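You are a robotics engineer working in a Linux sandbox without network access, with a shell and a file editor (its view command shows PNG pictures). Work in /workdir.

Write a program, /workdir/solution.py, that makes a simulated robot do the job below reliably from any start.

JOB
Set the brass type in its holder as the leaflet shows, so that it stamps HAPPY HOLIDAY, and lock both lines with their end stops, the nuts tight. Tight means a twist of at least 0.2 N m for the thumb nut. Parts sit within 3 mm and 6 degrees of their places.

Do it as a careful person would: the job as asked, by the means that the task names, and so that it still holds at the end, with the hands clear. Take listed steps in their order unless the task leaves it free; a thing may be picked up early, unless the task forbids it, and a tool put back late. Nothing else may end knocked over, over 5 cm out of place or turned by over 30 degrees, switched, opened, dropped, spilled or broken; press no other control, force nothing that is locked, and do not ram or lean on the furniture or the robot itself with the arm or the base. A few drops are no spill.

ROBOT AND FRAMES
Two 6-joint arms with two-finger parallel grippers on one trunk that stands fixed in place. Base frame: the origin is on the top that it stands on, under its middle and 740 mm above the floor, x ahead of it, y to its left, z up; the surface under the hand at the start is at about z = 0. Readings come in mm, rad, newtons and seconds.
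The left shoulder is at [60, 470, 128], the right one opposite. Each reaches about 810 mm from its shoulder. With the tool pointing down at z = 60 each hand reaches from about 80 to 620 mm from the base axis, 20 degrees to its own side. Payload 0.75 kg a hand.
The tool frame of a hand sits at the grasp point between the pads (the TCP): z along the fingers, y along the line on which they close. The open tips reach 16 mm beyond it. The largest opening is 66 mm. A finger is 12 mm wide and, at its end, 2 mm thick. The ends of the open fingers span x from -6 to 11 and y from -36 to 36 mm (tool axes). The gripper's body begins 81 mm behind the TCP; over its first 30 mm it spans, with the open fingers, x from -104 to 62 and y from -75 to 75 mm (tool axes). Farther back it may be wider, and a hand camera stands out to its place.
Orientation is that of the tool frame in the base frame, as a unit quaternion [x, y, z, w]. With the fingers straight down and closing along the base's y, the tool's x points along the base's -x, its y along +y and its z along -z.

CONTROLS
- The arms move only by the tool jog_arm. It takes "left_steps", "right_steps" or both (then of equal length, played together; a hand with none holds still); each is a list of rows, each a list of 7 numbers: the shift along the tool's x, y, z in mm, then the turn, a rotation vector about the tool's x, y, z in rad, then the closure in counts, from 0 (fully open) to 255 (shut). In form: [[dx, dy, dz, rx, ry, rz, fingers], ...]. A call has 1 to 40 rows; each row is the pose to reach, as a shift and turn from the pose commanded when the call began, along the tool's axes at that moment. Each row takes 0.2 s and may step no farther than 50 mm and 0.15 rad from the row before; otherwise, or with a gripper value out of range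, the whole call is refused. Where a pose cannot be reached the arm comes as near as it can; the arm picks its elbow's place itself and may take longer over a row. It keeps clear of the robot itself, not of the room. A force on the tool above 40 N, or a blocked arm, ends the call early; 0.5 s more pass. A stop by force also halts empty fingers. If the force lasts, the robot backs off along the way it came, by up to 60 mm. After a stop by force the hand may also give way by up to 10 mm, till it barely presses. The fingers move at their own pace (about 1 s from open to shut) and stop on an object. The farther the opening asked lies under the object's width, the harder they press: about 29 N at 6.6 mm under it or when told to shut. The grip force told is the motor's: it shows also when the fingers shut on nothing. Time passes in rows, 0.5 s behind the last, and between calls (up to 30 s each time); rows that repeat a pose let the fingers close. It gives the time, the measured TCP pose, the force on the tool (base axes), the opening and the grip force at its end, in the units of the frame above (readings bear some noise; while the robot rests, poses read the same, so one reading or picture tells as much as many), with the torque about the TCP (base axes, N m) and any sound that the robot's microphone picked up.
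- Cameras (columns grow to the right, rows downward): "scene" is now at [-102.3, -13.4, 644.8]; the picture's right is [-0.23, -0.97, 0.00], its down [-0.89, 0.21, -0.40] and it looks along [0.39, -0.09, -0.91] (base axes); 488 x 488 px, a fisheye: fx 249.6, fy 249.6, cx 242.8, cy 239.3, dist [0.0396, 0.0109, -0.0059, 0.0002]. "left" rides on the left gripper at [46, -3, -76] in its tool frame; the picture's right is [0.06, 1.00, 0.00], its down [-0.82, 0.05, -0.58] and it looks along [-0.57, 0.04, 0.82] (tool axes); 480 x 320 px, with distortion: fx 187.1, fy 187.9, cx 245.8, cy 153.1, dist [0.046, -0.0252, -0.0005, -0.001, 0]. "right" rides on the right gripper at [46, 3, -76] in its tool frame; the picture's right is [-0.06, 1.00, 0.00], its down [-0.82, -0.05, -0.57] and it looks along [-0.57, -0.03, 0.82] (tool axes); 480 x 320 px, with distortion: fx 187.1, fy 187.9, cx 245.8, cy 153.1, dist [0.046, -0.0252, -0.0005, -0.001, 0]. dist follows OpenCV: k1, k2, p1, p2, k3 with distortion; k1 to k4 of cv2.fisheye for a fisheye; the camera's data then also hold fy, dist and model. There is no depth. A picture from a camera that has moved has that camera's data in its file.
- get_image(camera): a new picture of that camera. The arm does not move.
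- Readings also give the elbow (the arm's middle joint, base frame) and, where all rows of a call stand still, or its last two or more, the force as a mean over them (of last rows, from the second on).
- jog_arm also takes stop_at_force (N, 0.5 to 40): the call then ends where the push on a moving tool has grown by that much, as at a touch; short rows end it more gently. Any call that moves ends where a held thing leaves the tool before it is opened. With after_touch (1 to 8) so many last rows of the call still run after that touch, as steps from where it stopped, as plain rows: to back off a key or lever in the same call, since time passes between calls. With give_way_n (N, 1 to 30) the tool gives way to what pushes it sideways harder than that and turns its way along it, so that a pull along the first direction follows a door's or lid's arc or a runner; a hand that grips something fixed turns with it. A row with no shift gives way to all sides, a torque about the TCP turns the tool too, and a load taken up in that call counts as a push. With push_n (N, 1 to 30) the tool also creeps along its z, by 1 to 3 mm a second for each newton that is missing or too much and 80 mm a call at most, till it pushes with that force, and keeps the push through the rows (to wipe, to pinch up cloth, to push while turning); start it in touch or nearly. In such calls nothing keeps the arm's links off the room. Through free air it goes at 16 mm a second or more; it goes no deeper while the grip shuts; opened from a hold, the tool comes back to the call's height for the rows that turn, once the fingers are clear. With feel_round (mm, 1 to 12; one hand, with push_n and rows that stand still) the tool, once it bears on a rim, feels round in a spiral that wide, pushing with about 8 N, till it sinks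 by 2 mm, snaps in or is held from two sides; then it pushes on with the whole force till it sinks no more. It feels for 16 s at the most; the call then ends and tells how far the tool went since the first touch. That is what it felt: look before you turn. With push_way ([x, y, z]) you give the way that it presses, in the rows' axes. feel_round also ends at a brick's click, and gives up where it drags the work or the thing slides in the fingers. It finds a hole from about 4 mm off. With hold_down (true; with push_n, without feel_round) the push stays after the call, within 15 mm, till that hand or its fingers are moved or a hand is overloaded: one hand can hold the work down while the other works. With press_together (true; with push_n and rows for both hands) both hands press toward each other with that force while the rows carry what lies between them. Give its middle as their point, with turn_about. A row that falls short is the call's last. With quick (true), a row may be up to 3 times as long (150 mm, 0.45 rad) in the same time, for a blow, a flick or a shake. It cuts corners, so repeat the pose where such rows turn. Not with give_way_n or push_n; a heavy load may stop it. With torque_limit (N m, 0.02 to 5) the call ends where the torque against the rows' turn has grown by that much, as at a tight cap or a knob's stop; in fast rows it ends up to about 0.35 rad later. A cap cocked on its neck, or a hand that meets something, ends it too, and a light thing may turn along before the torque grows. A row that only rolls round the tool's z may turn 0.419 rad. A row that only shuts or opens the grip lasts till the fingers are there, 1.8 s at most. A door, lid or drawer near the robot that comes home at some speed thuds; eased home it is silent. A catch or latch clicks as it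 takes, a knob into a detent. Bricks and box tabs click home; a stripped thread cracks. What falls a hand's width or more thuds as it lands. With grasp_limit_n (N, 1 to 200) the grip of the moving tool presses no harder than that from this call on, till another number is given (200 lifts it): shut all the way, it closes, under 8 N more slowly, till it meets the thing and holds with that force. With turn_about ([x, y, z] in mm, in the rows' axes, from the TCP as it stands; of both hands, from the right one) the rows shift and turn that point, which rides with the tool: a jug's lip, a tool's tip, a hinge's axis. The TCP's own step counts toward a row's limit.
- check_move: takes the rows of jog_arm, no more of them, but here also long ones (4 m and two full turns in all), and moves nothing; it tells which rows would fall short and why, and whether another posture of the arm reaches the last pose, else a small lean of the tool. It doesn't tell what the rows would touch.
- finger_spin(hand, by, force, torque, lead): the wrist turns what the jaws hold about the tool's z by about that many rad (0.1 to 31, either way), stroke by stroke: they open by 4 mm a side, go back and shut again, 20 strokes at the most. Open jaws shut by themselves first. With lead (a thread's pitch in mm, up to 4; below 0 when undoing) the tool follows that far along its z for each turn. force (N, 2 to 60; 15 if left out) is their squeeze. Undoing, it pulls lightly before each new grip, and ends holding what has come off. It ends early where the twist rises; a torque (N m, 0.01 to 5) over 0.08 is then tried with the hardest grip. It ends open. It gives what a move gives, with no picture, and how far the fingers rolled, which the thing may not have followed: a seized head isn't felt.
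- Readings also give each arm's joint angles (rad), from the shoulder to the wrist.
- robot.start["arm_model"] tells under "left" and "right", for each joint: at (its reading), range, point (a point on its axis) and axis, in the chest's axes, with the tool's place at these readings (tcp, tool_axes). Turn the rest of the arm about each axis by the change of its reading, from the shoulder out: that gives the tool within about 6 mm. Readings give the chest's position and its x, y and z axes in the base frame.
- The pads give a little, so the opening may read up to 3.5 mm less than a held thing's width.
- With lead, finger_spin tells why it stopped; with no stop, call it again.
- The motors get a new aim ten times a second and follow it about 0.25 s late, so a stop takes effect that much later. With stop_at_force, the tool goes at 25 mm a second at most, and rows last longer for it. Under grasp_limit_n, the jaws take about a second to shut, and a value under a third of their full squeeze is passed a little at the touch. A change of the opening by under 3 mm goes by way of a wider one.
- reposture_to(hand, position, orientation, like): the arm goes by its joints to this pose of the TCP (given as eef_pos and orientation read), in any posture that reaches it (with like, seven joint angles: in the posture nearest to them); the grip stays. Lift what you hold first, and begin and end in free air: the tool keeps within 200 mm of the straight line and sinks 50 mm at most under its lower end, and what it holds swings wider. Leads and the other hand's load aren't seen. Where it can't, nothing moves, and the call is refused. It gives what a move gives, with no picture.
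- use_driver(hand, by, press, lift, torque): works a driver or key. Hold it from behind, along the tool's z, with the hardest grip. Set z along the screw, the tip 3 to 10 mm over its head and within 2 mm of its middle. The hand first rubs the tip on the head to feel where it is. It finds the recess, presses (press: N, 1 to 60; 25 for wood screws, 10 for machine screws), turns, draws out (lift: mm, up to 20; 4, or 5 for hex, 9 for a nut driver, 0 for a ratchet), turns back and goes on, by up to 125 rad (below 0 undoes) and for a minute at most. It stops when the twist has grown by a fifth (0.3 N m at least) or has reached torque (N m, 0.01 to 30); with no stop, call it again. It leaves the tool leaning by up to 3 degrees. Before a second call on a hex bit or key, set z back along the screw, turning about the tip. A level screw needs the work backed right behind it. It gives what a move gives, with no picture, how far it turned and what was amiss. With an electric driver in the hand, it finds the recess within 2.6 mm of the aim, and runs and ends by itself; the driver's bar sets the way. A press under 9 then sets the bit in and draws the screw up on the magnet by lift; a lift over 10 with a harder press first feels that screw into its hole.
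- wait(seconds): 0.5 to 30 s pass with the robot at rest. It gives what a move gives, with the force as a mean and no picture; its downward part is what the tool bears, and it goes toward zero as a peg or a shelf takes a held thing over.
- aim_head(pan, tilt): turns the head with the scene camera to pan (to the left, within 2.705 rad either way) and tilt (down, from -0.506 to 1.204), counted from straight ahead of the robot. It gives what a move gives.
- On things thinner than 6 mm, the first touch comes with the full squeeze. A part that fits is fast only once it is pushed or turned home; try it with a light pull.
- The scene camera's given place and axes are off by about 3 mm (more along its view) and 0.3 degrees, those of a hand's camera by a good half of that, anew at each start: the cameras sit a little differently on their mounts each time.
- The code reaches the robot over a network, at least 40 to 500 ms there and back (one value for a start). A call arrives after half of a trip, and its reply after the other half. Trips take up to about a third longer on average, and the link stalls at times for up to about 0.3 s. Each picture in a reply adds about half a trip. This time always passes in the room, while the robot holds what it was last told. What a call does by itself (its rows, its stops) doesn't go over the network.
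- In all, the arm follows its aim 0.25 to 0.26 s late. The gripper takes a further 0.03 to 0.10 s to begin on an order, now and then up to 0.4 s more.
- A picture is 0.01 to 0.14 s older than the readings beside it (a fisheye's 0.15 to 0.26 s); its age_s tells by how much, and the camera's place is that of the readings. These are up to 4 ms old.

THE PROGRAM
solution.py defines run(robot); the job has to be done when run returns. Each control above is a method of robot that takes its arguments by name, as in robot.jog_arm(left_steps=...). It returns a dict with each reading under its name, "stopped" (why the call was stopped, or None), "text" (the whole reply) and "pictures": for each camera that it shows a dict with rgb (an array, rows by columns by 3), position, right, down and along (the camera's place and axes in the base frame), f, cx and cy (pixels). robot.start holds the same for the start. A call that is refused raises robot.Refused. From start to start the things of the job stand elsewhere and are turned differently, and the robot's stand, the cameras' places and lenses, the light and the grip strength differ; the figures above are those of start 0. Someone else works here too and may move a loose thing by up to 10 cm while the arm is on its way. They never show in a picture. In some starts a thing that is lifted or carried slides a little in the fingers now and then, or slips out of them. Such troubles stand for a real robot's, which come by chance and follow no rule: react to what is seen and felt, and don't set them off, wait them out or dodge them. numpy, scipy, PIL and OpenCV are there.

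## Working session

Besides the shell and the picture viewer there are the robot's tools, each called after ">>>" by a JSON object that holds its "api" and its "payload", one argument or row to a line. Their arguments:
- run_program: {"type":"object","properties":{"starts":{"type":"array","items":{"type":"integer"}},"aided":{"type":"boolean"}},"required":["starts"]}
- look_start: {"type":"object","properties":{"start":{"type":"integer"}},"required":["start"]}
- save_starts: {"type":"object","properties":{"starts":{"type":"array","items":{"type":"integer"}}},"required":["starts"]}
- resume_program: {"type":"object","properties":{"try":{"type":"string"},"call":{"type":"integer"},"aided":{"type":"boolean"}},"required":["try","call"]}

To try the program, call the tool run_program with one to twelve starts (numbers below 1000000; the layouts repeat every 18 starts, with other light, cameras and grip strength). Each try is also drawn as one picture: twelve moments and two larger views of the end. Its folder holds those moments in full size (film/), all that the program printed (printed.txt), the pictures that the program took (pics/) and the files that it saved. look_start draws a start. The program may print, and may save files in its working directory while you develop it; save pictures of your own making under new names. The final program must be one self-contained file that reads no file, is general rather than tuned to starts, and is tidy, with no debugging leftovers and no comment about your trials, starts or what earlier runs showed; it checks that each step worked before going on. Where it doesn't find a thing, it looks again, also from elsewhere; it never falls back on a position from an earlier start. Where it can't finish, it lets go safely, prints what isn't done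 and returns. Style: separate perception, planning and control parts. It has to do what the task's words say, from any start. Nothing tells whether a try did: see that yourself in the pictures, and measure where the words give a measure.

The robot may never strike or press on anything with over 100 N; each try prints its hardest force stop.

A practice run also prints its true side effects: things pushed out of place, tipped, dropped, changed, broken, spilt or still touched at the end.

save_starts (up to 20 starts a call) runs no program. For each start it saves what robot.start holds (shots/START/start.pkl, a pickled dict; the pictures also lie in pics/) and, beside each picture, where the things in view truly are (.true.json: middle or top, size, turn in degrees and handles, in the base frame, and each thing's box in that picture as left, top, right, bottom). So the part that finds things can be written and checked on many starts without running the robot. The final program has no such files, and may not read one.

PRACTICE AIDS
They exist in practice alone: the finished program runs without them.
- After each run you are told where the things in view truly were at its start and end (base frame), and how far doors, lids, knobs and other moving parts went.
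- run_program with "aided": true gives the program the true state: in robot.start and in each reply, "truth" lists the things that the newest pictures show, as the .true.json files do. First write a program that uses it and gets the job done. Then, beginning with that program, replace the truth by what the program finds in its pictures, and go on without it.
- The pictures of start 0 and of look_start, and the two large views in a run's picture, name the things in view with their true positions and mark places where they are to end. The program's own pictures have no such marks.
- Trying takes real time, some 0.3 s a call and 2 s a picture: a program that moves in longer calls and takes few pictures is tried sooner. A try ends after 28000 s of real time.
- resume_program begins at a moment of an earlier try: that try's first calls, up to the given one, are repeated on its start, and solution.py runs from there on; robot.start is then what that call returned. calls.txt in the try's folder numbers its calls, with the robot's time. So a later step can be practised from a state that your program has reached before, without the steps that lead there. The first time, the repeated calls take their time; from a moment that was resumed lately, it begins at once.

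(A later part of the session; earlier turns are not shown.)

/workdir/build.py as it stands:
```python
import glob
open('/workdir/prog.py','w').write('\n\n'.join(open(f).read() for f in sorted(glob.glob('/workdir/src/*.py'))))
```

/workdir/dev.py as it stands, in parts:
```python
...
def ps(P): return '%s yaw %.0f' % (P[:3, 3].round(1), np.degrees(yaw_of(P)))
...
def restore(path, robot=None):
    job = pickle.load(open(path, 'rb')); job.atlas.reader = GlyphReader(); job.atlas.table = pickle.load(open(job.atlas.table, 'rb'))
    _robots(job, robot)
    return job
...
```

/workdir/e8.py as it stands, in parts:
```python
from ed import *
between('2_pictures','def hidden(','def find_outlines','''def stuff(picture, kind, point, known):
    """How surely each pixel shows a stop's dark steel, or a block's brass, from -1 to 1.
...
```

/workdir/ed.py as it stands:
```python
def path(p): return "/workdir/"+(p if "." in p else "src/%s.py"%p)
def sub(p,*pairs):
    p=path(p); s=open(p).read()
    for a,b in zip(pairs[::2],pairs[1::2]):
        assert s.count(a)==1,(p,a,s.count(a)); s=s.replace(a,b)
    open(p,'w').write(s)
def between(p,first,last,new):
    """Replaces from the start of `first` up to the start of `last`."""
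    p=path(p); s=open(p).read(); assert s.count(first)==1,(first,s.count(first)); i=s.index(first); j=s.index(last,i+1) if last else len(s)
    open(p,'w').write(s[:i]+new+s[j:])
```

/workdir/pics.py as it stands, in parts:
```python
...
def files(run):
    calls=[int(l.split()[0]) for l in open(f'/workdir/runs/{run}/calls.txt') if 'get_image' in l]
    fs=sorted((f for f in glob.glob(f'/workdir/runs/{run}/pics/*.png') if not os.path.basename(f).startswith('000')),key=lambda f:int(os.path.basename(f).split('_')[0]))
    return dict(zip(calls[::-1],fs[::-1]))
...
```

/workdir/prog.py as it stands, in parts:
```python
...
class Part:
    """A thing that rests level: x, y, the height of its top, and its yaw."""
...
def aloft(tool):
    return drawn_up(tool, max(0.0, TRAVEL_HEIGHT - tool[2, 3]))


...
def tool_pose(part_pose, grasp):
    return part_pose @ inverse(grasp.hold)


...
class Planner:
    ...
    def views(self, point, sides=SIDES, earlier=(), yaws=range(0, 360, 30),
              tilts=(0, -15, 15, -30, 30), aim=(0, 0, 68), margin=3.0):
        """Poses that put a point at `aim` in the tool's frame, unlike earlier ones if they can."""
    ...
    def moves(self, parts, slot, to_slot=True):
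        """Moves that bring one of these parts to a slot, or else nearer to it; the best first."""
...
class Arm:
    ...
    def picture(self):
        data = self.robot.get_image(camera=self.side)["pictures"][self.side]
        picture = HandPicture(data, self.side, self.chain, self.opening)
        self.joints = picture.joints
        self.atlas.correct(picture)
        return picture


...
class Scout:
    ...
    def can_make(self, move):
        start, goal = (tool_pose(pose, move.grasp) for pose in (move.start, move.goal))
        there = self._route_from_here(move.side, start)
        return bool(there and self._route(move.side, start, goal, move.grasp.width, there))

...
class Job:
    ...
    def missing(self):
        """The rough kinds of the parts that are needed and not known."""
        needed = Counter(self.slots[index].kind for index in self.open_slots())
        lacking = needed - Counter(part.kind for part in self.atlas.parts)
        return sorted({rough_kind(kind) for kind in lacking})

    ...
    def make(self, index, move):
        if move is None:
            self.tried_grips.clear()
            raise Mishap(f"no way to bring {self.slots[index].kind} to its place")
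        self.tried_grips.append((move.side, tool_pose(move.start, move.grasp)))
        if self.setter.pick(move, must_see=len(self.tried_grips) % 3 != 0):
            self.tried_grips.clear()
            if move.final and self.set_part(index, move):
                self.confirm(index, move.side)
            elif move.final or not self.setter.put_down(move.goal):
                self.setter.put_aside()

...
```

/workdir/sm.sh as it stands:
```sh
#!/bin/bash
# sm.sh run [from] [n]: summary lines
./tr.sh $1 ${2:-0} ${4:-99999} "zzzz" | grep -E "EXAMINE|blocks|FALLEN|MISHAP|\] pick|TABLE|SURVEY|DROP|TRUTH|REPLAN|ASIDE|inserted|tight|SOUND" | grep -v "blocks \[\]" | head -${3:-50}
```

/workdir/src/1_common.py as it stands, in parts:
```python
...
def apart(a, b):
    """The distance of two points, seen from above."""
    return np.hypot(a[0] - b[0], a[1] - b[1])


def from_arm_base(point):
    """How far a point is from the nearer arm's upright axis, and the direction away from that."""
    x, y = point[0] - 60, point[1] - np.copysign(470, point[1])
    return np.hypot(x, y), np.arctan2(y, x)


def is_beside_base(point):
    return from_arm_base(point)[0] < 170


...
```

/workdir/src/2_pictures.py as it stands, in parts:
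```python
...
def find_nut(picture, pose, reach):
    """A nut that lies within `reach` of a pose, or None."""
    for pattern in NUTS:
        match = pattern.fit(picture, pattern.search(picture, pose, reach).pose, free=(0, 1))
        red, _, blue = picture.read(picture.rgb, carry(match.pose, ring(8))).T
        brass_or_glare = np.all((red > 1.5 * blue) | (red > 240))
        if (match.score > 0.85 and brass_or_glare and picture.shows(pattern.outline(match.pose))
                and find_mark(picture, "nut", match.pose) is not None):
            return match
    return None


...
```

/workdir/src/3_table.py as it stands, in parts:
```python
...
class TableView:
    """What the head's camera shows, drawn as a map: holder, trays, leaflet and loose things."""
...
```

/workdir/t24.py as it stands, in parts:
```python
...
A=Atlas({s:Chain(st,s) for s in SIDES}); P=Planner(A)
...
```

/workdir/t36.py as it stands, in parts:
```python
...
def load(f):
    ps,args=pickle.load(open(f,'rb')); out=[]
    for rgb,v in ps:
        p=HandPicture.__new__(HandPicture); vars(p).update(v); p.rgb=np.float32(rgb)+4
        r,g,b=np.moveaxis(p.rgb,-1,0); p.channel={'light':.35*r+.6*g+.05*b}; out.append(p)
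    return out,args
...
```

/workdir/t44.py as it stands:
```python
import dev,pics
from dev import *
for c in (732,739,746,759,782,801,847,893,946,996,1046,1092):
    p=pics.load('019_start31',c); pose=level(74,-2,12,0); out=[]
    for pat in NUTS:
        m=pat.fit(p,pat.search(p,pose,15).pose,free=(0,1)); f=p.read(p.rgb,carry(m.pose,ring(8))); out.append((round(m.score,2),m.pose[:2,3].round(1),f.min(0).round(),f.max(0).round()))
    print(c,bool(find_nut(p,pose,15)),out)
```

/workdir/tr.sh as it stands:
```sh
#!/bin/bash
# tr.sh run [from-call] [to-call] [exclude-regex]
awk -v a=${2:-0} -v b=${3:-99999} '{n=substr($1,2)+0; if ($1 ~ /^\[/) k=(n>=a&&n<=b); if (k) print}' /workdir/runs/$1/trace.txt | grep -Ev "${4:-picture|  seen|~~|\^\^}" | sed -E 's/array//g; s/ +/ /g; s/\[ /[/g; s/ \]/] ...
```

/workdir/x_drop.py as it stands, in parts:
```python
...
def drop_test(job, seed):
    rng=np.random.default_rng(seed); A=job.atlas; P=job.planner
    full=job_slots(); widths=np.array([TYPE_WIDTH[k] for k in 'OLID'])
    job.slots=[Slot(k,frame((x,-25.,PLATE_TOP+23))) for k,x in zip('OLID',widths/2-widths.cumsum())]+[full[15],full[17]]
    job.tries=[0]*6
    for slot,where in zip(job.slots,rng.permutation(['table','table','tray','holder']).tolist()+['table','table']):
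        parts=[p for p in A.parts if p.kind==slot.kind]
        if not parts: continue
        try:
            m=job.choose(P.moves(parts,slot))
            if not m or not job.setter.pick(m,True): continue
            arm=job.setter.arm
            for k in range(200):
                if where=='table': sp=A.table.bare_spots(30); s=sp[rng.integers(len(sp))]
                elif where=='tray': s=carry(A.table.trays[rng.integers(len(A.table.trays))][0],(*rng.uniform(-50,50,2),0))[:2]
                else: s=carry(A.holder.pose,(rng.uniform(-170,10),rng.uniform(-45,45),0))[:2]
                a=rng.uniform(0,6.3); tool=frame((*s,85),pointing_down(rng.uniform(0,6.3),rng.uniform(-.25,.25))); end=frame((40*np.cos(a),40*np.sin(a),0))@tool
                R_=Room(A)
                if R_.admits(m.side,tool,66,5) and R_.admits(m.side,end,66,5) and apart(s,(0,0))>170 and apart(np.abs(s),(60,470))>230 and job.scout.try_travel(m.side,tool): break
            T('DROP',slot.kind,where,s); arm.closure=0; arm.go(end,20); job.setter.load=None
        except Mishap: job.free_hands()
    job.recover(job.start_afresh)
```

```bash
cd /workdir; python3 - <<'EOF'
from ed import *
sub('2_pictures','(red > 240))','(red > 0.85 * picture.rgb.max()))')
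EOF
python3 build.py; python3 t44.py | cut -c1-12 | tr '\n' ' '; cat > t45.py <<'EOF'
# head-view coverage in all saved shots + near-base moves
import dev,glob,json,pickle,sys
from dev import *
for s in sorted(int(x.split('/')[-1]) for x in glob.glob('shots/*')):
    pass
for run,kind,idx in (('24','*',6),('26','*',6),('29','P',4),('25','P',4),('32','*',6)):
    fs=sorted(glob.glob(f'runs/019_start{run}/ck_*.pkl'),key=lambda f:int(f.split('_')[-1][:-4]))
    job=restore(fs[-1] if run in '24 26 29' else fs[0]); A=job.atlas; P=job.planner
    import pics
    c=min(c for c,f in pics.files('019_start'+run).items() if 'scene' in f)
    tv=TableView(pics.load('019_start'+run,c)); print(run,[(k,p[:2,3].round()) for k,p in tv.things if is_beside_base(p[:3,3])],len(tv.things))
    tru={'24':(183,450,124),'26':(188,477,-117),'29':(90,360,-90),'25':(203,468,103),'32':(184,386,130)}[run]
    A.parts=[p for p in A.parts if apart(p.state,tru)>25]; A.hints=[]
    print(' views',[(s,ps(t)) for s,t in itertools.islice(P.views(np.r_[tru[:2],23]),4)])
    part=Part(kind,[tru[0],tru[1],23,np.radians(tru[2])]); A.parts.append(part)
    for i in list(A.seated):
        if i>=idx: del A.seated[i]
    t=time.time(); seen=[]
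    for n,m in enumerate(itertools.islice(P.moves([part],job.slots[idx]),60)):
        k=(m.side,m.final,round(m.grasp.way.turn),m.grasp.way.tilt,round(np.hypot(*m.grasp.way.shift)),round(m.grasp.width),round(from_arm_base(tool_pose(m.start,m.grasp)[:3,3])[0]))
        if k not in seen: seen.append(k); print('  ',n,k)
    print(time.time()-t)
EOF
python3 t45.py | sed 's/array//g'
```

```text
732 True [(n 739 True [(n 746 True [(n 759 True [(n 782 True [(n 801 True [(n 847 True [(n 893 True [(n 946 True [(n 996 True [(n 1046 True [( 1092 True [( 24 [('block', ([178., 450.]))] 21
 views [('left', '[200.6 450.   88.7] yaw 180'), ('left', '[198.2 441.2  88.7] yaw 150'), ('left', '[198.2 458.8  88.7] yaw -150'), ('left', '[217.  450.   81.9] yaw 180')]
   0 ('left', False, -90, 24, 0, 14, 130)
   3 ('left', False, -90, 36, 0, 14, 131)
   6 ('left', False, -133, 36, 0, 25, 134)
   9 ('left', False, -133, 36, 4, 25, 138)
   12 ('left', False, -133, 36, 8, 25, 142)
   15 ('left', False, -133, 24, 0, 25, 132)
   18 ('left', False, -133, 24, 4, 25, 136)
   21 ('left', False, -133, 24, 8, 25, 140)
   24 ('left', False, -133, 12, 0, 25, 130)
   27 ('left', False, -133, 12, 4, 25, 134)
4.012395858764648
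26 [('block', ([186., 476.]))] 20
 views [('left', '[205.6 477.   88.7] yaw 180'), ('left', '[203.2 485.8  88.7] yaw -150'), ('left', '[203.2 468.2  88.7] yaw 150'), ('left', '[222.  477.   81.9] yaw 180')]
   0 ('left', False, 90, 24, 0, 14, 134)
   3 ('left', False, 90, 36, 0, 14, 136)
   6 ('left', False, 120, 36, 0, 23, 137)
   9 ('left', False, 120, 36, 4, 23, 141)
   12 ('left', False, 120, 36, 8, 23, 145)
   15 ('left', False, 120, 24, 0, 23, 135)
   18 ('left', False, 120, 24, 4, 23, 139)
   21 ('left', False, 120, 24, 8, 23, 143)
   24 ('left', False, 120, 12, 0, 23, 133)
   27 ('left', False, 120, 12, 4, 23, 137)
4.037625789642334
29 [('block', ([ 90., 364.]))] 20
 views [('left', '[ 98.8 344.8  88.7] yaw 120'), ('left', '[ 90.  342.4  88.7] yaw 90'), ('left', '[107.  330.6  81.9] yaw 120'), ('left', '[ 90.  326.   81.9] yaw 90')]
   0 ('left', False, 0, 24, 0, 22, 121)
   3 ('left', False, 0, 36, 0, 22, 123)
   6 ('left', False, 15, 36, 0, 25, 123)
   9 ('left', False, 15, 36, 4, 25, 127)
   12 ('left', False, 15, 36, 8, 25, 131)
   15 ('left', False, 15, 24, 0, 25, 121)
   18 ('left', False, 15, 24, 4, 25, 125)
   21 ('left', False, 15, 24, 8, 25, 129)
   24 ('left', False, 15, 12, 4, 25, 123)
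   27 ('left', False, 15, 12, 8, 25, 127)
5.468159198760986
25 [('block', ([212., 468.]))] 20
 views [('left', '[203. 468.  91.] yaw 180'), ('left', '[220.6 468.   88.7] yaw 180'), ('left', '[218.2 459.2  88.7] yaw 150'), ('left', '[218.2 476.8  88.7] yaw -150')]
   0 ('left', False, -90, 24, 0, 15, 150)
   3 ('left', False, -90, 36, 0, 15, 152)
   6 ('left', False, -104, 36, 0, 20, 152)
   9 ('left', False, -104, 36, 4, 20, 156)
   12 ('left', False, -104, 36, 8, 20, 160)
   15 ('left', False, -104, 24, 0, 20, 150)
   18 ('left', False, -104, 24, 4, 20, 154)
   21 ('left', False, -104, 24, 8, 20, 158)
   24 ('left', False, -104, 12, 0, 20, 148)
   27 ('left', False, -104, 12, 4, 20, 152)
4.463972568511963
32 [('block', ([182., 384.]))] 21
 views [('left', '[184. 386.  91.] yaw 150'), ('left', '[199.2 377.2  88.7] yaw 150'), ('left', '[192.8 370.8  88.7] yaw 120'), ('left', '[201.6 386.   88.7] yaw 180')]
   0 ('left', True, 0, 0, 2, 22, 151)
   1 ('left', True, 180, 0, 2, 22, 154)
   2 ('left', True, 180, 12, 2, 22, 156)
   3 ('left', True, 180, 24, 2, 22, 158)
   4 ('left', False, -180, 24, 0, 22, 157)
   7 ('left', False, -180, 36, 0, 22, 159)
   10 ('left', False, -164, 36, 0, 25, 159)
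   13 ('left', False, -164, 36, 4, 25, 163)
   16 ('left', False, -164, 36, 8, 25, 167)
   19 ('left', False, -164, 24, 0, 25, 157)
   22 ('left', False, -164, 24, 4, 25, 161)
   25 ('left', False, -164, 24, 8, 25, 165)
   28 ('left', False, -164, 12, 0, 25, 155)
   31 ('left', False, -164, 12, 4, 25, 159)
4.989479064941406
```

```bash
cd /workdir; python3 - <<'EOF'
from ed import *
sub('7_job','len(self.tried_grips) % 3 != 0','len(self.tried_grips) < 3')
EOF
python3 build.py; awk 'length>100 {print FILENAME": "FNR}' src/*.py; python3 t24.py | tail -22 | head -16 | tr '\n' ';'; echo 3900 > cap.txt
cat > t46.py <<'EOF'
# smoke test of control code with a fake robot that follows commands exactly is too costly; check can_follow only
import dev,glob
from dev import *
fs=sorted(glob.glob('runs/019_start24/ck_*.pkl'),key=lambda f:int(f.split('_')[-1][:-4]))
class Fake:
    def check_move(s,**k): print(len(k['left_steps']),np.round(k['left_steps'][-1],2)); return {'text':'ok'}
job=restore(fs[-1],Fake()); A=job.atlas; P=job.planner
A.parts=[p for p in A.parts if p.kind!='*']; part=Part('*',[183,450,23,2.16]); A.parts.append(part)
m=next(P.moves([part],job.slots[6])); job.scout.park=lambda s:None
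print(job.scout.can_make(m), job.missing())
t=tool_pose(m.start,m.grasp); print(ps(t),ps(aloft(t)))
EOF
python3 t46.py; cat solution.py
```

```text
D ('left', True, 0, 7) 0.1s;A ('left', False, 12, 7) 0.3s;Y ('right', False, 0, 7) 0.2s;stop ('left', True, 0, 7) 0.4s;stop ('left', True, 0, 7) 0.2s;nut ('left', True, 0, 7) 0.3s;(np.float64(-2.7), np.float64(2.7));nut ('left', True, 0, 7) 0.2s;(np.float64(-2.7), np.float64(2.7));('left', 0, array([[ -0.,   1.,   0., 120.],;       [ -1.,  -0.,   0., -80.],;       [  0.,   0.,   1.,  10.],;       [  0.,   0.,   0.,   1.]]));('left', -24, array([[ -0.,   1.,   0., 120.],;       [ -1.,  -0.,   0., -80.],;       [  0.,   0.,   1.,  22.],;14 [ 280.22 -157.37  165.71    0.76    0.1    -2.01    0.  ]
29 [-36.96 109.24  74.46  -0.34   0.13   0.99   0.  ]
True []
[189.  454.   24.4] yaw -146 [211.4 469.   85. ] yaw -146
import sys
sys.path.insert(0, '/workdir')
from dev import run
```

>>> {"api": "run_program", "payload": {
  "starts": [42,44,47,49,33,34,35,0,3,4,7,9],
  "aided": true
}}

```text
start 42: the program ran to its end; ended at 3770 s after 1374 calls; force stops 0; side effects: none; picture: runs/021_start42/film.png
truly, at the start (base frame, mm): brass star type middle [460.0, -167.0, 12.0], turned 52.0 degrees; brass type letter h middle [348.0, 341.0, 17.0], turned -90.0 degrees; brass type letter a middle [296.0, -105.0, 17.0], turned -90.0 degrees; brass type letter p middle [348.0, 424.0, 17.0], turned -165.0 degrees; brass type letter p middle [523.0, 417.0, 12.0], turned -151.0 degrees; brass type letter y middle [296.0, -201.0, 17.0], turned -90.0 degrees; brass star type middle [183.0, 450.0, 12.0], turned 124.0 degrees; brass type letter h middle [292.0, 437.0, 17.0], turned -90.0 degrees; brass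 type letter o middle [385.0, -346.0, 12.0], turned -162.0 degrees; brass type letter l middle [243.0, 203.0, 12.0], turned -7.0 degrees; brass type letter i middle [235.0, -244.0, 12.0], turned -171.0 degrees; brass type letter d middle [194.0, 120.0, 12.0], turned 119.0 degrees; brass type letter a middle [352.0, -105.0, 17.0], turned -90.0 degrees; brass type letter y middle [352.0, -201.0, 17.0], turned -90.0 degrees; end stop middle [202.0, 285.0, 5.0], turned -58.0 degrees; end stop middle [187.0, -188.0, 5.0], turned 61.0 degrees
truly, at the end (base frame, mm): brass star type middle [345.0, 29.0, 24.0], turned -90.0 degrees; brass type letter h middle [345.0, 45.0, 24.0], turned -90.0 degrees; brass type letter a middle [345.0, 62.0, 24.0], turned -90.0 degrees; brass type letter p middle [345.0, 78.0, 24.0], turned -90.0 degrees; brass type letter p middle [345.0, 93.0, 24.0], turned -90.0 degrees; brass type letter y middle [295.0, 124.0, 24.0], turned -90.0 degrees; brass star type middle [345.0, 125.0, 24.0], turned -90.0 degrees; brass type letter h middle [295.0, 30.0, 24.0], turned -90.0 degrees; brass type letter o middle [295.0, 48.0, 24.0], turned -90.0 degrees; brass type letter l middle [295.0, 64.0, 24.0], turned -90.0 degrees; brass type letter i middle [295.0, 76.0, 24.0], turned -90.0 degrees; brass type letter d middle [295.0, 89.0, 24.0], turned -90.0 degrees; brass type letter a middle [295.0, 107.0, 24.0], turned -90.0 degrees; brass type letter y middle [345.0, 109.0, 24.0], turned -90.0 degrees; end stop middle [346.0, 169.0, 17.0], turned -90.0 degrees; end stop middle [295.0, 169.0, 17.0], turned 90.0 degrees
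Setback: the nut is not between the fingers
Setback: no way to bring nut to its place
Setback: the nut does not get tight
Setback: no way to bring nut to its place
SystemExit: dev time cap
calls 1374 sim 3770 real 3901

start 44: the program ran to its end; ended at 3201 s after 1274 calls; force stops 0; side effects: none; picture: runs/021_start44/film.png
truly, at the start (base frame, mm): brass star type middle [361.0, -109.0, 12.0], turned -127.0 degrees; brass type letter h middle [271.0, 306.0, 17.0], turned -89.0 degrees; brass type letter a middle [236.0, -139.0, 17.0], turned -95.0 degrees; brass type letter p middle [56.0, 284.0, 12.0], turned 74.0 degrees; brass type letter p middle [317.0, 199.0, 12.0], turned 78.0 degrees; brass type letter y middle [227.0, -235.0, 17.0], turned -95.0 degrees; brass star type middle [188.0, 477.0, 12.0], turned -117.0 degrees; brass type letter h middle [244.0, 401.0, 17.0], turned -179.0 degrees; brass type letter o middle [350.0, -14.0, 12.0], turned 156.0 degrees; brass type letter l middle [163.0, 86.0, 12.0], turned -145.0 degrees; brass type letter i middle [137.0, -108.0, 12.0], turned -166.0 degrees; brass type letter d middle [394.0, 289.0, 12.0], turned 60.0 degrees; brass type letter a middle [292.0, -144.0, 17.0], turned -95.0 degrees; brass type letter y middle [283.0, -240.0, 17.0], turned -95.0 degrees; end stop middle [104.0, 186.0, 5.0], turned 101.0 degrees; end stop middle [178.0, 22.0, 5.0], turned -94.0 degrees
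truly, at the end (base frame, mm): brass star type middle [295.0, -21.0, 24.0], turned -90.0 degrees; brass type letter h middle [245.0, -19.0, 24.0], turned -90.0 degrees; brass type letter a middle [295.0, 12.0, 24.0], turned -90.0 degrees; brass type letter p middle [295.0, 44.0, 24.0], turned -90.0 degrees; brass type letter p middle [295.0, 29.0, 24.0], turned -90.0 degrees; brass type letter y middle [245.0, 75.0, 24.0], turned -90.0 degrees; brass star type middle [295.0, 75.0, 24.0], turned 90.0 degrees; brass type letter h middle [295.0, -5.0, 24.0], turned 90.0 degrees; brass type letter o middle [245.0, -2.0, 24.0], turned 90.0 degrees; brass type letter l middle [245.0, 14.0, 24.0], turned -90.0 degrees; brass type letter i middle [245.0, 26.0, 24.0], turned -90.0 degrees; brass type letter d middle [245.0, 40.0, 24.0], turned -90.0 degrees; brass type letter a middle [245.0, 57.0, 24.0], turned -90.0 degrees; brass type letter y middle [295.0, 59.0, 24.0], turned -90.0 degrees; end stop middle [294.0, 120.0, 17.0], turned 90.0 degrees; end stop middle [244.0, 119.0, 17.0], turned -90.0 degrees
Setback: the left arm stopped: stopped in row 15 (left hand): the held thing left the tool; the commanded pose is now the measured one
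Both lines are set and locked.
calls 1274 sim 3201 real 3294

start 47: the program ran to its end; ended at 2191 s after 945 calls; force stops 0; side effects: none; picture: runs/021_start47/film.png
truly, at the start (base frame, mm): brass star type middle [450.0, -186.0, 12.0], turned -45.0 degrees; brass type letter h middle [408.0, 336.0, 12.0], turned 62.0 degrees; brass type letter a middle [280.0, -113.0, 17.0], turned -90.0 degrees; brass type letter p middle [90.0, 360.0, 12.0], turned -90.0 degrees; brass type letter p middle [441.0, 314.0, 12.0], turned -147.0 degrees; brass type letter y middle [280.0, -209.0, 17.0], turned -90.0 degrees; brass star type middle [439.0, 488.0, 12.0], turned 122.0 degrees; brass type letter h middle [342.0, 539.0, 12.0], turned -131.0 degrees; brass type letter o middle [425.0, -252.0, 12.0], turned 139.0 degrees; brass type letter l middle [394.0, 87.0, 12.0], turned 16.0 degrees; brass type letter i middle [238.0, -297.0, 12.0], turned -139.0 degrees; brass type letter d middle [92.0, 162.0, 12.0], turned -23.0 degrees; brass type letter a middle [336.0, -113.0, 17.0], turned -90.0 degrees; brass type letter y middle [336.0, -209.0, 17.0], turned -90.0 degrees; end stop middle [190.0, 108.0, 5.0], turned -59.0 degrees; end stop middle [119.0, 14.0, 5.0], turned 165.0 degrees
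truly, at the end (base frame, mm): brass star type middle [345.0, 125.0, 24.0], turned -90.0 degrees; brass type letter h middle [295.0, 30.0, 24.0], turned -90.0 degrees; brass type letter a middle [345.0, 62.0, 24.0], turned -90.0 degrees; brass type letter p middle [345.0, 93.0, 24.0], turned -90.0 degrees; brass type letter p middle [345.0, 78.0, 24.0], turned -90.0 degrees; brass type letter y middle [345.0, 109.0, 24.0], turned -90.0 degrees; brass star type middle [345.0, 29.0, 24.0], turned 90.0 degrees; brass type letter h middle [345.0, 45.0, 24.0], turned 90.0 degrees; brass type letter o middle [295.0, 48.0, 24.0], turned -90.0 degrees; brass type letter l middle [295.0, 64.0, 24.0], turned -90.0 degrees; brass type letter i middle [295.0, 76.0, 24.0], turned -90.0 degrees; brass type letter d middle [295.0, 89.0, 24.0], turned -90.0 degrees; brass type letter a middle [295.0, 107.0, 24.0], turned -90.0 degrees; brass type letter y middle [295.0, 124.0, 24.0], turned -90.0 degrees; end stop middle [346.0, 170.0, 17.0], turned -93.0 degrees; end stop middle [295.0, 170.0, 17.0], turned 89.0 degrees
Both lines are set and locked.
calls 945 sim 2191 real 2343

start 49: the program ran to its end; ended at 2077 s after 858 calls; force stops 0; side effects: none; picture: runs/021_start49/film.png
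truly, at the start (base frame, mm): brass star type middle [407.0, -331.0, 12.0], turned 84.0 degrees; brass type letter h middle [345.0, 287.0, 17.0], turned -90.0 degrees; brass type letter a middle [309.0, -112.0, 17.0], turned -93.0 degrees; brass type letter p middle [490.0, 381.0, 12.0], turned -7.0 degrees; brass type letter p middle [453.0, 379.0, 12.0], turned 107.0 degrees; brass type letter y middle [304.0, -208.0, 17.0], turned -93.0 degrees; brass star type middle [224.0, 463.0, 12.0], turned 40.0 degrees; brass type letter h middle [211.0, 365.0, 12.0], turned -175.0 degrees; brass type letter o middle [361.0, -174.0, 17.0], turned 176.0 degrees; brass type letter l middle [501.0, 299.0, 12.0], turned -47.0 degrees; brass type letter i middle [167.0, -268.0, 12.0], turned -75.0 degrees; brass type letter d middle [399.0, 124.0, 12.0], turned 63.0 degrees; brass type letter a middle [365.0, -115.0, 17.0], turned -93.0 degrees; brass type letter y middle [360.0, -211.0, 17.0], turned -93.0 degrees; end stop middle [194.0, 175.0, 5.0], turned 150.0 degrees; end stop middle [224.0, -13.0, 5.0], turned 69.0 degrees
truly, at the end (base frame, mm): brass star type middle [345.0, -21.0, 24.0], turned 90.0 degrees; brass type letter h middle [295.0, -19.0, 24.0], turned -90.0 degrees; brass type letter a middle [345.0, 12.0, 24.0], turned -90.0 degrees; brass type letter p middle [345.0, 44.0, 24.0], turned -90.0 degrees; brass type letter p middle [345.0, 29.0, 24.0], turned -90.0 degrees; brass type letter y middle [295.0, 74.0, 24.0], turned -90.0 degrees; brass star type middle [345.0, 75.0, 24.0], turned 90.0 degrees; brass type letter h middle [345.0, -5.0, 24.0], turned 90.0 degrees; brass type letter o middle [295.0, -2.0, 24.0], turned -90.0 degrees;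 brass type letter l middle [295.0, 14.0, 24.0], turned -90.0 degrees; brass type letter i middle [295.0, 26.0, 24.0], turned -90.0 degrees; brass type letter d middle [295.0, 40.0, 24.0], turned -90.0 degrees; brass type letter a middle [295.0, 57.0, 24.0], turned -90.0 degrees; brass type letter y middle [345.0, 59.0, 24.0], turned -90.0 degrees; end stop middle [346.0, 120.0, 17.0], turned 87.0 degrees; end stop middle [295.0, 119.0, 17.0], turned 91.0 degrees
Both lines are set and locked.
calls 858 sim 2077 real 2343

start 33: the program ran to its end; ended at 2888 s after 1157 calls; force stops 0; side effects: none; picture: runs/021_start33/film.png
truly, at the start (base frame, mm): brass star type middle [398.0, -319.0, 12.0], turned -156.0 degrees; brass type letter h middle [298.0, 241.0, 17.0], turned -90.0 degrees; brass type letter a middle [242.0, -193.0, 17.0], turned -90.0 degrees; brass type letter p middle [150.0, 335.0, 12.0], turned 141.0 degrees; brass type letter p middle [316.0, 295.0, 17.0], turned 62.0 degrees; brass type letter y middle [103.0, -143.0, 12.0], turned -163.0 degrees; brass star type middle [134.0, 266.0, 12.0], turned -85.0 degrees; brass type letter h middle [242.0, 337.0, 17.0], turned -90.0 degrees; brass type letter o middle [382.0, -273.0, 12.0], turned -44.0 degrees; brass type letter l middle [464.0, 183.0, 12.0], turned 54.0 degrees; brass type letter i middle [72.0, -208.0, 12.0], turned 97.0 degrees; brass type letter d middle [369.0, 47.0, 12.0], turned 124.0 degrees; brass type letter a middle [298.0, -193.0, 17.0], turned -90.0 degrees; brass type letter y middle [298.0, -289.0, 17.0], turned -90.0 degrees; end stop middle [72.0, 73.0, 5.0], turned 122.0 degrees; end stop middle [117.0, -79.0, 5.0], turned 167.0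 degrees
truly, at the end (base frame, mm): brass star type middle [295.0, -71.0, 24.0], turned -90.0 degrees; brass type letter h middle [295.0, -55.0, 24.0], turned -90.0 degrees; brass type letter a middle [295.0, -38.0, 24.0], turned -90.0 degrees; brass type letter p middle [295.0, -6.0, 24.0], turned -90.0 degrees; brass type letter p middle [295.0, -21.0, 24.0], turned -90.0 degrees; brass type letter y middle [245.0, 24.0, 24.0], turned -90.0 degrees; brass star type middle [295.0, 25.0, 24.0], turned -90.0 degrees; brass type letter h middle [245.0, -70.0, 24.0], turned -90.0 degrees; brass type letter o middle [245.0, -52.0, 24.0], turned -90.0 degrees; brass type letter l middle [245.0, -36.0, 24.0], turned -90.0 degrees; brass type letter i middle [245.0, -24.0, 24.0], turned 90.0 degrees; brass type letter d middle [245.0, -10.0, 24.0], turned -90.0 degrees; brass type letter a middle [245.0, 7.0, 24.0], turned -90.0 degrees; brass type letter y middle [295.0, 9.0, 24.0], turned -90.0 degrees; end stop middle [245.0, 69.0, 17.0], turned 90.0 degrees; end stop middle [294.0, 70.0, 17.0], turned 90.0 degrees
Setback: the left arm stopped: stopped in row 11 (left hand): the held thing left the tool; the commanded pose is now the measured one
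Setback: L is not between the fingers as it should be
Setback: L is not between the fingers as it should be
Setback: the left arm stopped: stopped in row 10 (left hand): the held thing left the tool; the commanded pose is now the measured one
Both lines are set and locked.
calls 1157 sim 2888 real 2883

start 34: the program ran to its end; ended at 2188 s after 944 calls; force stops 0; side effects: none; picture: runs/021_start34/film.png
truly, at the start (base frame, mm): brass star type middle [551.0, -160.0, 12.0], turned -68.0 degrees; brass type letter h middle [404.0, 387.0, 17.0], turned 133.0 degrees; brass type letter a middle [320.0, -64.0, 17.0], turned 16.0 degrees; brass type letter p middle [176.0, 398.0, 12.0], turned -180.0 degrees; brass type letter p middle [470.0, 248.0, 12.0], turned 163.0 degrees; brass type letter y middle [131.0, -82.0, 12.0], turned 7.0 degrees; brass star type middle [335.0, 442.0, 17.0], turned -34.0 degrees; brass type letter h middle [351.0, 487.0, 17.0], turned -175.0 degrees; brass type letter o middle [564.0, -46.0, 12.0], turned 1.0 degrees; brass type letter l middle [290.0, 127.0, 12.0], turned 156.0 degrees; brass type letter i middle [242.0, -224.0, 12.0], turned 111.0 degrees; brass type letter d middle [452.0, 178.0, 12.0], turned 97.0 degrees; brass type letter a middle [393.0, -61.0, 17.0], turned -91.0 degrees; brass type letter y middle [391.0, -157.0, 17.0], turned -91.0 degrees; end stop middle [242.0, 201.0, 5.0], turned 146.0 degrees; end stop middle [208.0, 70.0, 5.0], turned 168.0 degrees
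truly, at the end (base frame, mm): brass star type middle [395.0, 125.0, 24.0], turned -90.0 degrees; brass type letter h middle [395.0, 45.0, 24.0], turned 90.0 degrees; brass type letter a middle [345.0, 107.0, 24.0], turned -90.0 degrees; brass type letter p middle [395.0, 93.0, 24.0], turned -90.0 degrees; brass type letter p middle [395.0, 78.0, 24.0], turned -90.0 degrees; brass type letter y middle [395.0, 109.0, 24.0], turned -90.0 degrees; brass star type middle [395.0, 29.0, 24.0], turned -90.0 degrees; brass type letter h middle [345.0, 30.0, 24.0], turned 90.0 degrees; brass type letter o middle [345.0, 48.0, 24.0], turned -90.0 degrees; brass type letter l middle [345.0, 64.0, 24.0], turned -90.0 degrees; brass type letter i middle [345.0, 76.0, 24.0], turned 90.0 degrees; brass type letter d middle [345.0, 89.0, 24.0], turned -90.0 degrees; brass type letter a middle [395.0, 62.0, 24.0], turned -90.0 degrees; brass type letter y middle [345.0, 124.0, 24.0], turned -90.0 degrees; end stop middle [394.0, 169.0, 17.0], turned 90.0 degrees; end stop middle [345.0, 170.0, 17.0], turned 89.0 degrees
Both lines are set and locked.
calls 944 sim 2188 real 2582

start 35: the program ran to its end; ended at 1990 s after 824 calls; force stops 0; side effects: none; picture: runs/021_start35/film.png
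truly, at the start (base frame, mm): brass star type middle [487.0, -137.0, 12.0], turned -171.0 degrees; brass type letter h middle [456.0, 234.0, 17.0], turned -91.0 degrees; brass type letter a middle [342.0, -193.0, 17.0], turned -90.0 degrees; brass type letter p middle [229.0, 401.0, 12.0], turned 178.0 degrees; brass type letter p middle [489.0, 77.0, 12.0], turned 107.0 degrees; brass type letter y middle [342.0, -289.0, 17.0], turned -90.0 degrees; brass star type middle [176.0, 210.0, 12.0], turned 4.0 degrees; brass type letter h middle [400.0, 420.0, 12.0], turned -85.0 degrees; brass type letter o middle [508.0, -259.0, 12.0], turned 147.0 degrees; brass type letter l middle [329.0, 181.0, 12.0], turned -154.0 degrees; brass type letter i middle [462.0, -431.0, 12.0], turned 133.0 degrees; brass type letter d middle [147.0, 103.0, 12.0], turned -51.0 degrees; brass type letter a middle [398.0, -193.0, 17.0], turned -90.0 degrees; brass type letter y middle [398.0, -289.0, 17.0], turned -90.0 degrees; end stop middle [240.0, 112.0, 5.0], turned -45.0 degrees; end stop middle [215.0, -179.0, 5.0], turned 67.0 degrees
truly, at the end (base frame, mm): brass star type middle [395.0, -71.0, 24.0], turned 90.0 degrees; brass type letter h middle [395.0, -55.0, 24.0], turned -90.0 degrees; brass type letter a middle [395.0, -38.0, 24.0], turned -90.0 degrees; brass type letter p middle [395.0, -21.0, 24.0], turned -90.0 degrees; brass type letter p middle [395.0, -6.0, 24.0], turned -90.0 degrees; brass type letter y middle [395.0, 9.0, 24.0], turned -90.0 degrees; brass star type middle [395.0, 25.0, 24.0], turned -90.0 degrees; brass type letter o middle [345.0, -52.0, 24.0], turned -90.0 degrees; brass type letter d middle [345.0, -10.0, 24.0], turned -90.0 degrees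; brass type letter y middle [345.0, 24.0, 24.0], turned -90.0 degrees; end stop middle [395.0, 70.0, 17.0], turned -90.0 degrees; end stop middle [344.0, 70.0, 17.0], turned 90.0 degrees; thumb nut middle [395.0, 69.0, 28.0], turned 47.0 degrees; thumb nut middle [345.0, 69.0, 28.0], turned -179.0 degrees
Both lines are set and locked.
calls 824 sim 1990 real 2141

start 0: the program ran to its end; ended at 365 s after 105 calls; force stops 0; side effects: none; picture: runs/021_start0/film.png
truly, at the start (base frame, mm): brass star type middle [408.0, -264.0, 12.0], turned -48.0 degrees; brass type letter h middle [292.0, 277.0, 17.0], turned -44.0 degrees; brass type letter a middle [207.0, -121.0, 17.0], turned -91.0 degrees; brass type letter p middle [259.0, 367.0, 17.0], turned -12.0 degrees; brass type letter p middle [370.0, 155.0, 12.0], turned -92.0 degrees; brass type letter y middle [206.0, -217.0, 17.0], turned -91.0 degrees; brass star type middle [207.0, 469.0, 12.0], turned 166.0 degrees; brass type letter h middle [132.0, 325.0, 12.0], turned 146.0 degrees; brass type letter o middle [368.0, -116.0, 12.0], turned 147.0 degrees; brass type letter l middle [371.0, 74.0, 12.0], turned -29.0 degrees; brass type letter i middle [20.0, -237.0, 12.0], turned 15.0 degrees; brass type letter d middle [143.0, 19.0, 12.0], turned -94.0 degrees; brass type letter a middle [263.0, -122.0, 17.0], turned -91.0 degrees; brass type letter y middle [262.0, -218.0, 17.0], turned -91.0 degrees; end stop middle [-48.0, 94.0, 5.0], turned 48.0 degrees; end stop middle [-53.0, -105.0, 5.0], turned 21.0 degrees
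truly, at the end (base frame, mm): brass star type middle [408.0, -264.0, 12.0], turned -48.0 degrees; brass type letter h middle [292.0, 277.0, 17.0], turned -44.0 degrees; brass type letter a middle [207.0, -121.0, 17.0], turned -91.0 degrees; brass type letter p middle [259.0, 367.0, 17.0], turned -12.0 degrees; brass type letter p middle [370.0, 155.0, 12.0], turned -92.0 degrees; brass type letter y middle [206.0, -217.0, 17.0], turned -91.0 degrees; brass star type middle [207.0, 469.0, 12.0], turned 166.0 degrees; brass type letter h middle [132.0, 325.0, 12.0], turned 146.0 degrees; brass type letter o middle [368.0, -116.0, 12.0], turned 147.0 degrees; brass type letter l middle [371.0, 74.0, 12.0], turned -29.0 degrees; brass type letter i middle [20.0, -237.0, 12.0], turned 15.0 degrees; brass type letter d middle [143.0, 19.0, 12.0], turned -94.0 degrees; brass type letter a middle [263.0, -122.0, 17.0], turned -91.0 degrees; brass type letter y middle [262.0, -218.0, 17.0], turned -91.0 degrees; end stop middle [-48.0, 94.0, 5.0], turned 48.0 degrees; end stop middle [-53.0, -105.0, 5.0], turned 21.0 degrees
TypeError: <lambda>() takes 2 positional arguments but 3 were given
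calls 105 sim 364 real 404

start 3: the program ran to its end; ended at 304 s after 85 calls; force stops 0; side effects: none; picture: runs/021_start3/film.png
truly, at the start (base frame, mm): brass star type middle [459.0, 19.0, 12.0], turned -2.0 degrees; brass type letter h middle [399.0, 212.0, 12.0], turned 74.0 degrees; brass type letter a middle [94.0, -18.0, 12.0], turned -5.0 degrees; brass type letter p middle [198.0, 261.0, 12.0], turned -17.0 degrees; brass type letter p middle [449.0, 371.0, 12.0], turned 69.0 degrees; brass type letter y middle [203.0, -38.0, 12.0], turned 25.0 degrees; brass star type middle [393.0, 542.0, 12.0], turned -87.0 degrees; brass type letter h middle [277.0, 412.0, 17.0], turned -91.0 degrees; brass type letter o middle [319.0, -302.0, 12.0], turned -149.0 degrees; brass type letter l middle [411.0, 86.0, 12.0], turned -72.0 degrees; brass type letter i middle [198.0, -174.0, 12.0], turned 56.0 degrees; brass type letter d middle [471.0, 247.0, 12.0], turned 93.0 degrees; brass type letter a middle [348.0, -93.0, 17.0], turned -90.0 degrees; brass type letter y middle [348.0, -189.0, 17.0], turned -90.0 degrees; end stop middle [182.0, 66.0, 5.0], turned -161.0 degrees; end stop middle [215.0, 10.0, 5.0], turned -171.0 degrees
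truly, at the end (base frame, mm): brass star type middle [459.0, 19.0, 12.0], turned -2.0 degrees; brass type letter h middle [399.0, 212.0, 12.0], turned 74.0 degrees; brass type letter a middle [94.0, -18.0, 12.0], turned -5.0 degrees; brass type letter p middle [198.0, 261.0, 12.0], turned -17.0 degrees; brass type letter p middle [449.0, 371.0, 12.0], turned 69.0 degrees; brass type letter y middle [203.0, -38.0, 12.0], turned 25.0 degrees; brass star type middle [393.0, 542.0, 12.0], turned -87.0 degrees; brass type letter h middle [277.0, 412.0, 17.0], turned -91.0 degrees; brass type letter o middle [319.0, -302.0, 12.0], turned -149.0 degrees; brass type letter l middle [411.0, 86.0, 12.0], turned -72.0 degrees; brass type letter i middle [198.0, -174.0, 12.0], turned 56.0 degrees; brass type letter d middle [471.0, 247.0, 12.0], turned 93.0 degrees; brass type letter a middle [348.0, -93.0, 17.0], turned -90.0 degrees; brass type letter y middle [348.0, -189.0, 17.0], turned -90.0 degrees; end stop middle [182.0, 66.0, 5.0], turned -161.0 degrees; end stop middle [215.0, 10.0, 5.0], turned -171.0 degrees
TypeError: <lambda>() takes 2 positional arguments but 3 were given
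calls 85 sim 304 real 345

start 4: the program ran to its end; ended at 354 s after 92 calls; force stops 0; side effects: none; picture: runs/021_start4/film.png
truly, at the start (base frame, mm): brass star type middle [434.0, 103.0, 12.0], turned 145.0 degrees; brass type letter h middle [372.0, 403.0, 17.0], turned -99.0 degrees; brass type letter a middle [359.0, -34.0, 17.0], turned -113.0 degrees; brass type letter p middle [94.0, 293.0, 12.0], turned 157.0 degrees; brass type letter p middle [470.0, 148.0, 12.0], turned 168.0 degrees; brass type letter y middle [322.0, -122.0, 17.0], turned -113.0 degrees; brass star type middle [333.0, 597.0, 12.0], turned 6.0 degrees; brass type letter h middle [331.0, 507.0, 17.0], turned -99.0 degrees; brass type letter o middle [436.0, -173.0, 9.0], turned 155.0 degrees; brass type letter l middle [439.0, 253.0, 12.0], turned 18.0 degrees; brass type letter i middle [235.0, 102.0, 12.0], turned -144.0 degrees; brass type letter d middle [154.0, 326.0, 12.0], turned 95.0 degrees; brass type letter a middle [411.0, -55.0, 17.0], turned -113.0 degrees; brass type letter y middle [373.0, -144.0, 17.0], turned -113.0 degrees; end stop middle [234.0, 278.0, 5.0], turned -87.0 degrees; end stop middle [172.0, 158.0, 5.0], turned -63.0 degrees
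truly, at the end (base frame, mm): brass star type middle [434.0, 103.0, 12.0], turned 145.0 degrees; brass type letter h middle [372.0, 403.0, 17.0], turned -99.0 degrees; brass type letter a middle [359.0, -34.0, 17.0], turned -113.0 degrees; brass type letter p middle [94.0, 293.0, 12.0], turned 157.0 degrees; brass type letter p middle [470.0, 148.0, 12.0], turned 168.0 degrees; brass type letter y middle [322.0, -122.0, 17.0], turned -113.0 degrees; brass type letter h middle [331.0, 507.0, 17.0], turned -99.0 degrees; brass type letter o middle [436.0, -173.0, 9.0], turned 155.0 degrees; brass type letter l middle [439.0, 253.0, 12.0], turned 18.0 degrees; brass type letter i middle [235.0, 102.0, 12.0], turned -144.0 degrees; brass type letter d middle [154.0, 326.0, 12.0], turned 95.0 degrees; brass type letter a middle [411.0, -55.0, 17.0], turned -113.0 degrees; brass type letter y middle [373.0, -144.0, 17.0], turned -113.0 degrees; end stop middle [234.0, 278.0, 5.0], turned -87.0 degrees; end stop middle [172.0, 158.0, 5.0], turned -63.0 degrees; thumb nut middle [90.0, 143.0, 6.0], turned -155.0 degrees
TypeError: <lambda>() takes 2 positional arguments but 3 were given
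calls 92 sim 353 real 416

start 7: the program ran to its end; ended at 279 s after 75 calls; force stops 0; side effects: none; picture: runs/021_start7/film.png
truly, at the start (base frame, mm): brass star type middle [447.0, 13.0, 12.0], turned 132.0 degrees; brass type letter h middle [469.0, 66.0, 12.0], turned -101.0 degrees; brass type letter a middle [252.0, -140.0, 12.0], turned 138.0 degrees; brass type letter p middle [203.0, 468.0, 12.0], turned 103.0 degrees; brass type letter p middle [468.0, 187.0, 12.0], turned -172.0 degrees; brass type letter y middle [352.0, -219.0, 17.0], turned -91.0 degrees; brass star type middle [403.0, 546.0, 12.0], turned 126.0 degrees; brass type letter h middle [382.0, 448.0, 17.0], turned -109.0 degrees; brass type letter o middle [489.0, -127.0, 12.0], turned -31.0 degrees; brass type letter l middle [238.0, 142.0, 12.0], turned 96.0 degrees; brass type letter i middle [301.0, 32.0, 12.0], turned 5.0 degrees; brass type letter d middle [275.0, 253.0, 12.0], turned 111.0 degrees; brass type letter a middle [409.0, -124.0, 17.0], turned -91.0 degrees; brass type letter y middle [408.0, -220.0, 17.0], turned -91.0 degrees; end stop middle [288.0, 111.0, 5.0], turned -99.0 degrees; end stop middle [201.0, -32.0, 5.0], turned -110.0 degrees
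truly, at the end (base frame, mm): brass star type middle [447.0, 13.0, 12.0], turned 132.0 degrees; brass type letter h middle [469.0, 66.0, 12.0], turned -101.0 degrees; brass type letter a middle [252.0, -140.0, 12.0], turned 138.0 degrees; brass type letter p middle [203.0, 468.0, 12.0], turned 103.0 degrees; brass type letter p middle [468.0, 187.0, 12.0], turned -172.0 degrees; brass star type middle [403.0, 546.0, 12.0], turned 126.0 degrees; brass type letter h middle [382.0, 448.0, 17.0], turned -109.0 degrees; brass type letter o middle [489.0, -127.0, 12.0], turned -31.0 degrees; brass type letter l middle [191.0, 94.0, 12.0], turned 96.0 degrees; brass type letter i middle [301.0, 32.0, 12.0], turned 5.0 degrees; brass type letter d middle [275.0, 253.0, 12.0], turned 111.0 degrees; brass type letter a middle [409.0, -124.0, 17.0], turned -91.0 degrees; end stop middle [288.0, 111.0, 5.0], turned -99.0 degrees; end stop middle [201.0, -32.0, 5.0], turned -110.0 degrees; thumb nut middle [133.0, 178.0, 6.0], turned 161.0 degrees; thumb nut middle [253.0, -199.0, 6.0], turned -125.0 degrees
TypeError: <lambda>() takes 2 positional arguments but 3 were given
calls 75 sim 277 real 329

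start 9: the program ran to its end; ended at 289 s after 81 calls; force stops 0; side effects: none; picture: runs/021_start9/film.png
truly, at the start (base frame, mm): brass star type middle [487.0, -43.0, 12.0], turned 159.0 degrees; brass type letter h middle [377.0, 395.0, 17.0], turned -88.0 degrees; brass type letter a middle [342.0, -43.0, 17.0], turned -90.0 degrees; brass type letter p middle [212.0, 598.0, 12.0], turned -119.0 degrees; brass type letter p middle [562.0, 395.0, 12.0], turned -84.0 degrees; brass type letter y middle [342.0, -139.0, 17.0], turned -90.0 degrees; brass star type middle [468.0, 590.0, 12.0], turned -21.0 degrees; brass type letter h middle [317.0, 488.0, 17.0], turned -88.0 degrees; brass type letter o middle [451.0, 28.0, 12.0], turned 4.0 degrees; brass type letter l middle [487.0, 235.0, 12.0], turned 109.0 degrees; brass type letter i middle [135.0, 55.0, 12.0], turned 164.0 degrees; brass type letter d middle [454.0, 320.0, 12.0], turned 98.0 degrees; brass type letter a middle [398.0, -43.0, 17.0], turned -90.0 degrees; brass type letter y middle [398.0, -139.0, 17.0], turned -90.0 degrees; end stop middle [186.0, 306.0, 5.0], turned 50.0 degrees; end stop middle [263.0, 32.0, 5.0], turned -67.0 degrees
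truly, at the end (base frame, mm): brass star type middle [487.0, -43.0, 12.0], turned 159.0 degrees; brass type letter h middle [377.0, 395.0, 17.0], turned -88.0 degrees; brass type letter a middle [342.0, -43.0, 17.0], turned -90.0 degrees; brass type letter p middle [212.0, 598.0, 12.0], turned -119.0 degrees; brass type letter p middle [562.0, 395.0, 12.0], turned -84.0 degrees; brass type letter y middle [342.0, -139.0, 17.0], turned -90.0 degrees; brass star type middle [468.0, 590.0, 12.0], turned -21.0 degrees; brass type letter o middle [451.0, 28.0, 12.0], turned 4.0 degrees; brass type letter i middle [135.0, 55.0, 12.0], turned 164.0 degrees; brass type letter d middle [454.0, 320.0, 12.0], turned 98.0 degrees; brass type letter a middle [398.0, -43.0, 17.0], turned -90.0 degrees; brass type letter y middle [398.0, -139.0, 17.0], turned -90.0 degrees; end stop middle [186.0, 306.0, 5.0], turned 50.0 degrees; end stop middle [263.0, 32.0, 5.0], turned -67.0 degrees; thumb nut middle [280.0, 220.0, 6.0], turned 155.0 degrees; thumb nut middle [144.0, -43.0, 6.0], turned -99.0 degrees
TypeError: <lambda>() takes 2 positional arguments but 3 were given
calls 81 sim 288 real 341
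```

```bash
cd /workdir; sed -i 's/job.setter.pick(m,True)/job.setter.pick(m,must_see=True)/' x_drop.py; W=170 ./sm.sh 021_start42 600 70; grep -n "MISHAP" runs/021_start42/trace.txt
```

```text
[612 1428s] pick left stop standing [202.9 286.4 10.] yaw -59 way 0 0 0 gap 7 cost 0.0 final
[635 1473s] inserted 0.14677245379261805
[644 1491s] pick right stop standing [186.3 -185.8 10.] yaw 60 way 0 0 0 gap 7 cost 0.0 relay [180. 40. 10.] yaw 90
[668 1544s] pick left stop standing [179.7 41.5 10.] yaw -90 way 0 0 0 gap 7 cost 0.0 final
[686 1585s] inserted 0.9397224225175833
[693 1592s] pick left nut standing [245.1 82.3 10.8] yaw -0 way 0 0 0 gap 7 cost 0.0 final
[713 1635s] inserted 2.341503630856497
[789 1821s] tight True
[795 1827s] pick left nut standing [250.4 -34.3 12.] yaw 0 way 270 0 0 gap 7 cost 0.0 final
[813 1868s] inserted 2.0321266278444305
[821 1885s] MISHAP the nut is not between the fingers
[829 1904s] TABLE parts EN unexplained []
[829 1904s] TRUTH []
[834 1922s] blocks [('block', '[324.7 175.5 25.] yaw 90', ([26., 12.]))]
[842 1956s] blocks [('block', '[324.2 175.8 30.] yaw 90', ([24., 12.]))]
[857 2034s] FALLEN 5 [325.2 175.1 32.1] yaw 103 [18.9 11.4 17.1] [0.83 0.33 0.62 1.6]
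[857 2034s] EXAMINE [325.21 175.12 38. 1.57]
[857 2034s] MISHAP no way to bring nut to its place
[862 2050s] TABLE parts EN unexplained []
[862 2050s] TRUTH []
[867 2068s] blocks [('block', '[325.2 175.3 24.9] yaw 90', ([26., 12.]))]
[875 2102s] blocks [('block', '[324.9 175.1 30.] yaw -85', ([24., 12.]))]
[893 2177s] FALLEN 5 [324.6 174.4 32.6] yaw 93 [18.2 10.4 17.6] [1.19 0.32 0.55 1.45]
[893 2177s] EXAMINE [324.58 174.41 38. 1.57]
[893 2177s] pick left block lying [324.6 174.4 32.6] yaw 93 way 90 12 0 gap 7 cost 1.0 relay [220. 160. 17.6] yaw -150
[921 2252s] TABLE parts EN unexplained [('block', ([222., 164.]))]
[921 2252s] TRUTH []
[930 2291s] blocks [('block', '[222.5 161.6 15.] yaw 29', ([18., 13.]))]
[943 2351s] FALLEN 5 [219.5 159.6 21.5] yaw 121 [12. 18.7 21.5] [1.09 1.03 1.15 1.1]
[943 2351s] EXAMINE [219.5 159.59 23. 0.]
[945 2351s] pick left block lying [219.5 159.6 21.5] yaw 121 way 90 0 0 gap 7 cost 0.0 relay [220. 220. 21.5] yaw -150
[974 2421s] TABLE parts EN unexplained [('block', ([222., 226.]))]
[974 2421s] TRUTH []
[983 2460s] blocks [('block', '[219.7 219.9 15.] yaw -60', ([26., 14.]))]
[993 2500s] FALLEN 5 [220.5 220.6 22.7] yaw 30 [11.6 18.6 22.7] [1.4 1.12 0.78 0.87]
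[993 2500s] EXAMINE [220.5 220.63 23. 0.]
[994 2500s] pick left block lying [220.5 220.6 22.7] yaw 30 way 180 -42 0 gap 7 cost 3.5 relay [180. 158.7 12.8] yaw 90
[1013 2538s] pick left nut standing [180. 168.2 12.] yaw 90 way 210 0 0 gap 7 cost 0.0 final
[1026 2565s] inserted -3.440019220622247
[1093 2747s] MISHAP the nut does not get tight
[1102 2774s] TABLE parts EN unexplained []
[1102 2774s] TRUTH []
[1112 2806s] TABLE parts EN unexplained [('stop', ([549., -626.]))]
[1112 2806s] TRUTH []
[1364 3733s] MISHAP no way to bring nut to its place
[1368 3743s] TABLE parts EN unexplained []
[1368 3743s] TRUTH [('nut', [295.0, 169.0, 28.0], 180, -18.0)]
644:[821 1885s] MISHAP the nut is not between the fingers
673:[857 2034s] MISHAP no way to bring nut to its place
854:[1093 2747s] MISHAP the nut does not get tight
1041:[1364 3733s] MISHAP no way to bring nut to its place
```

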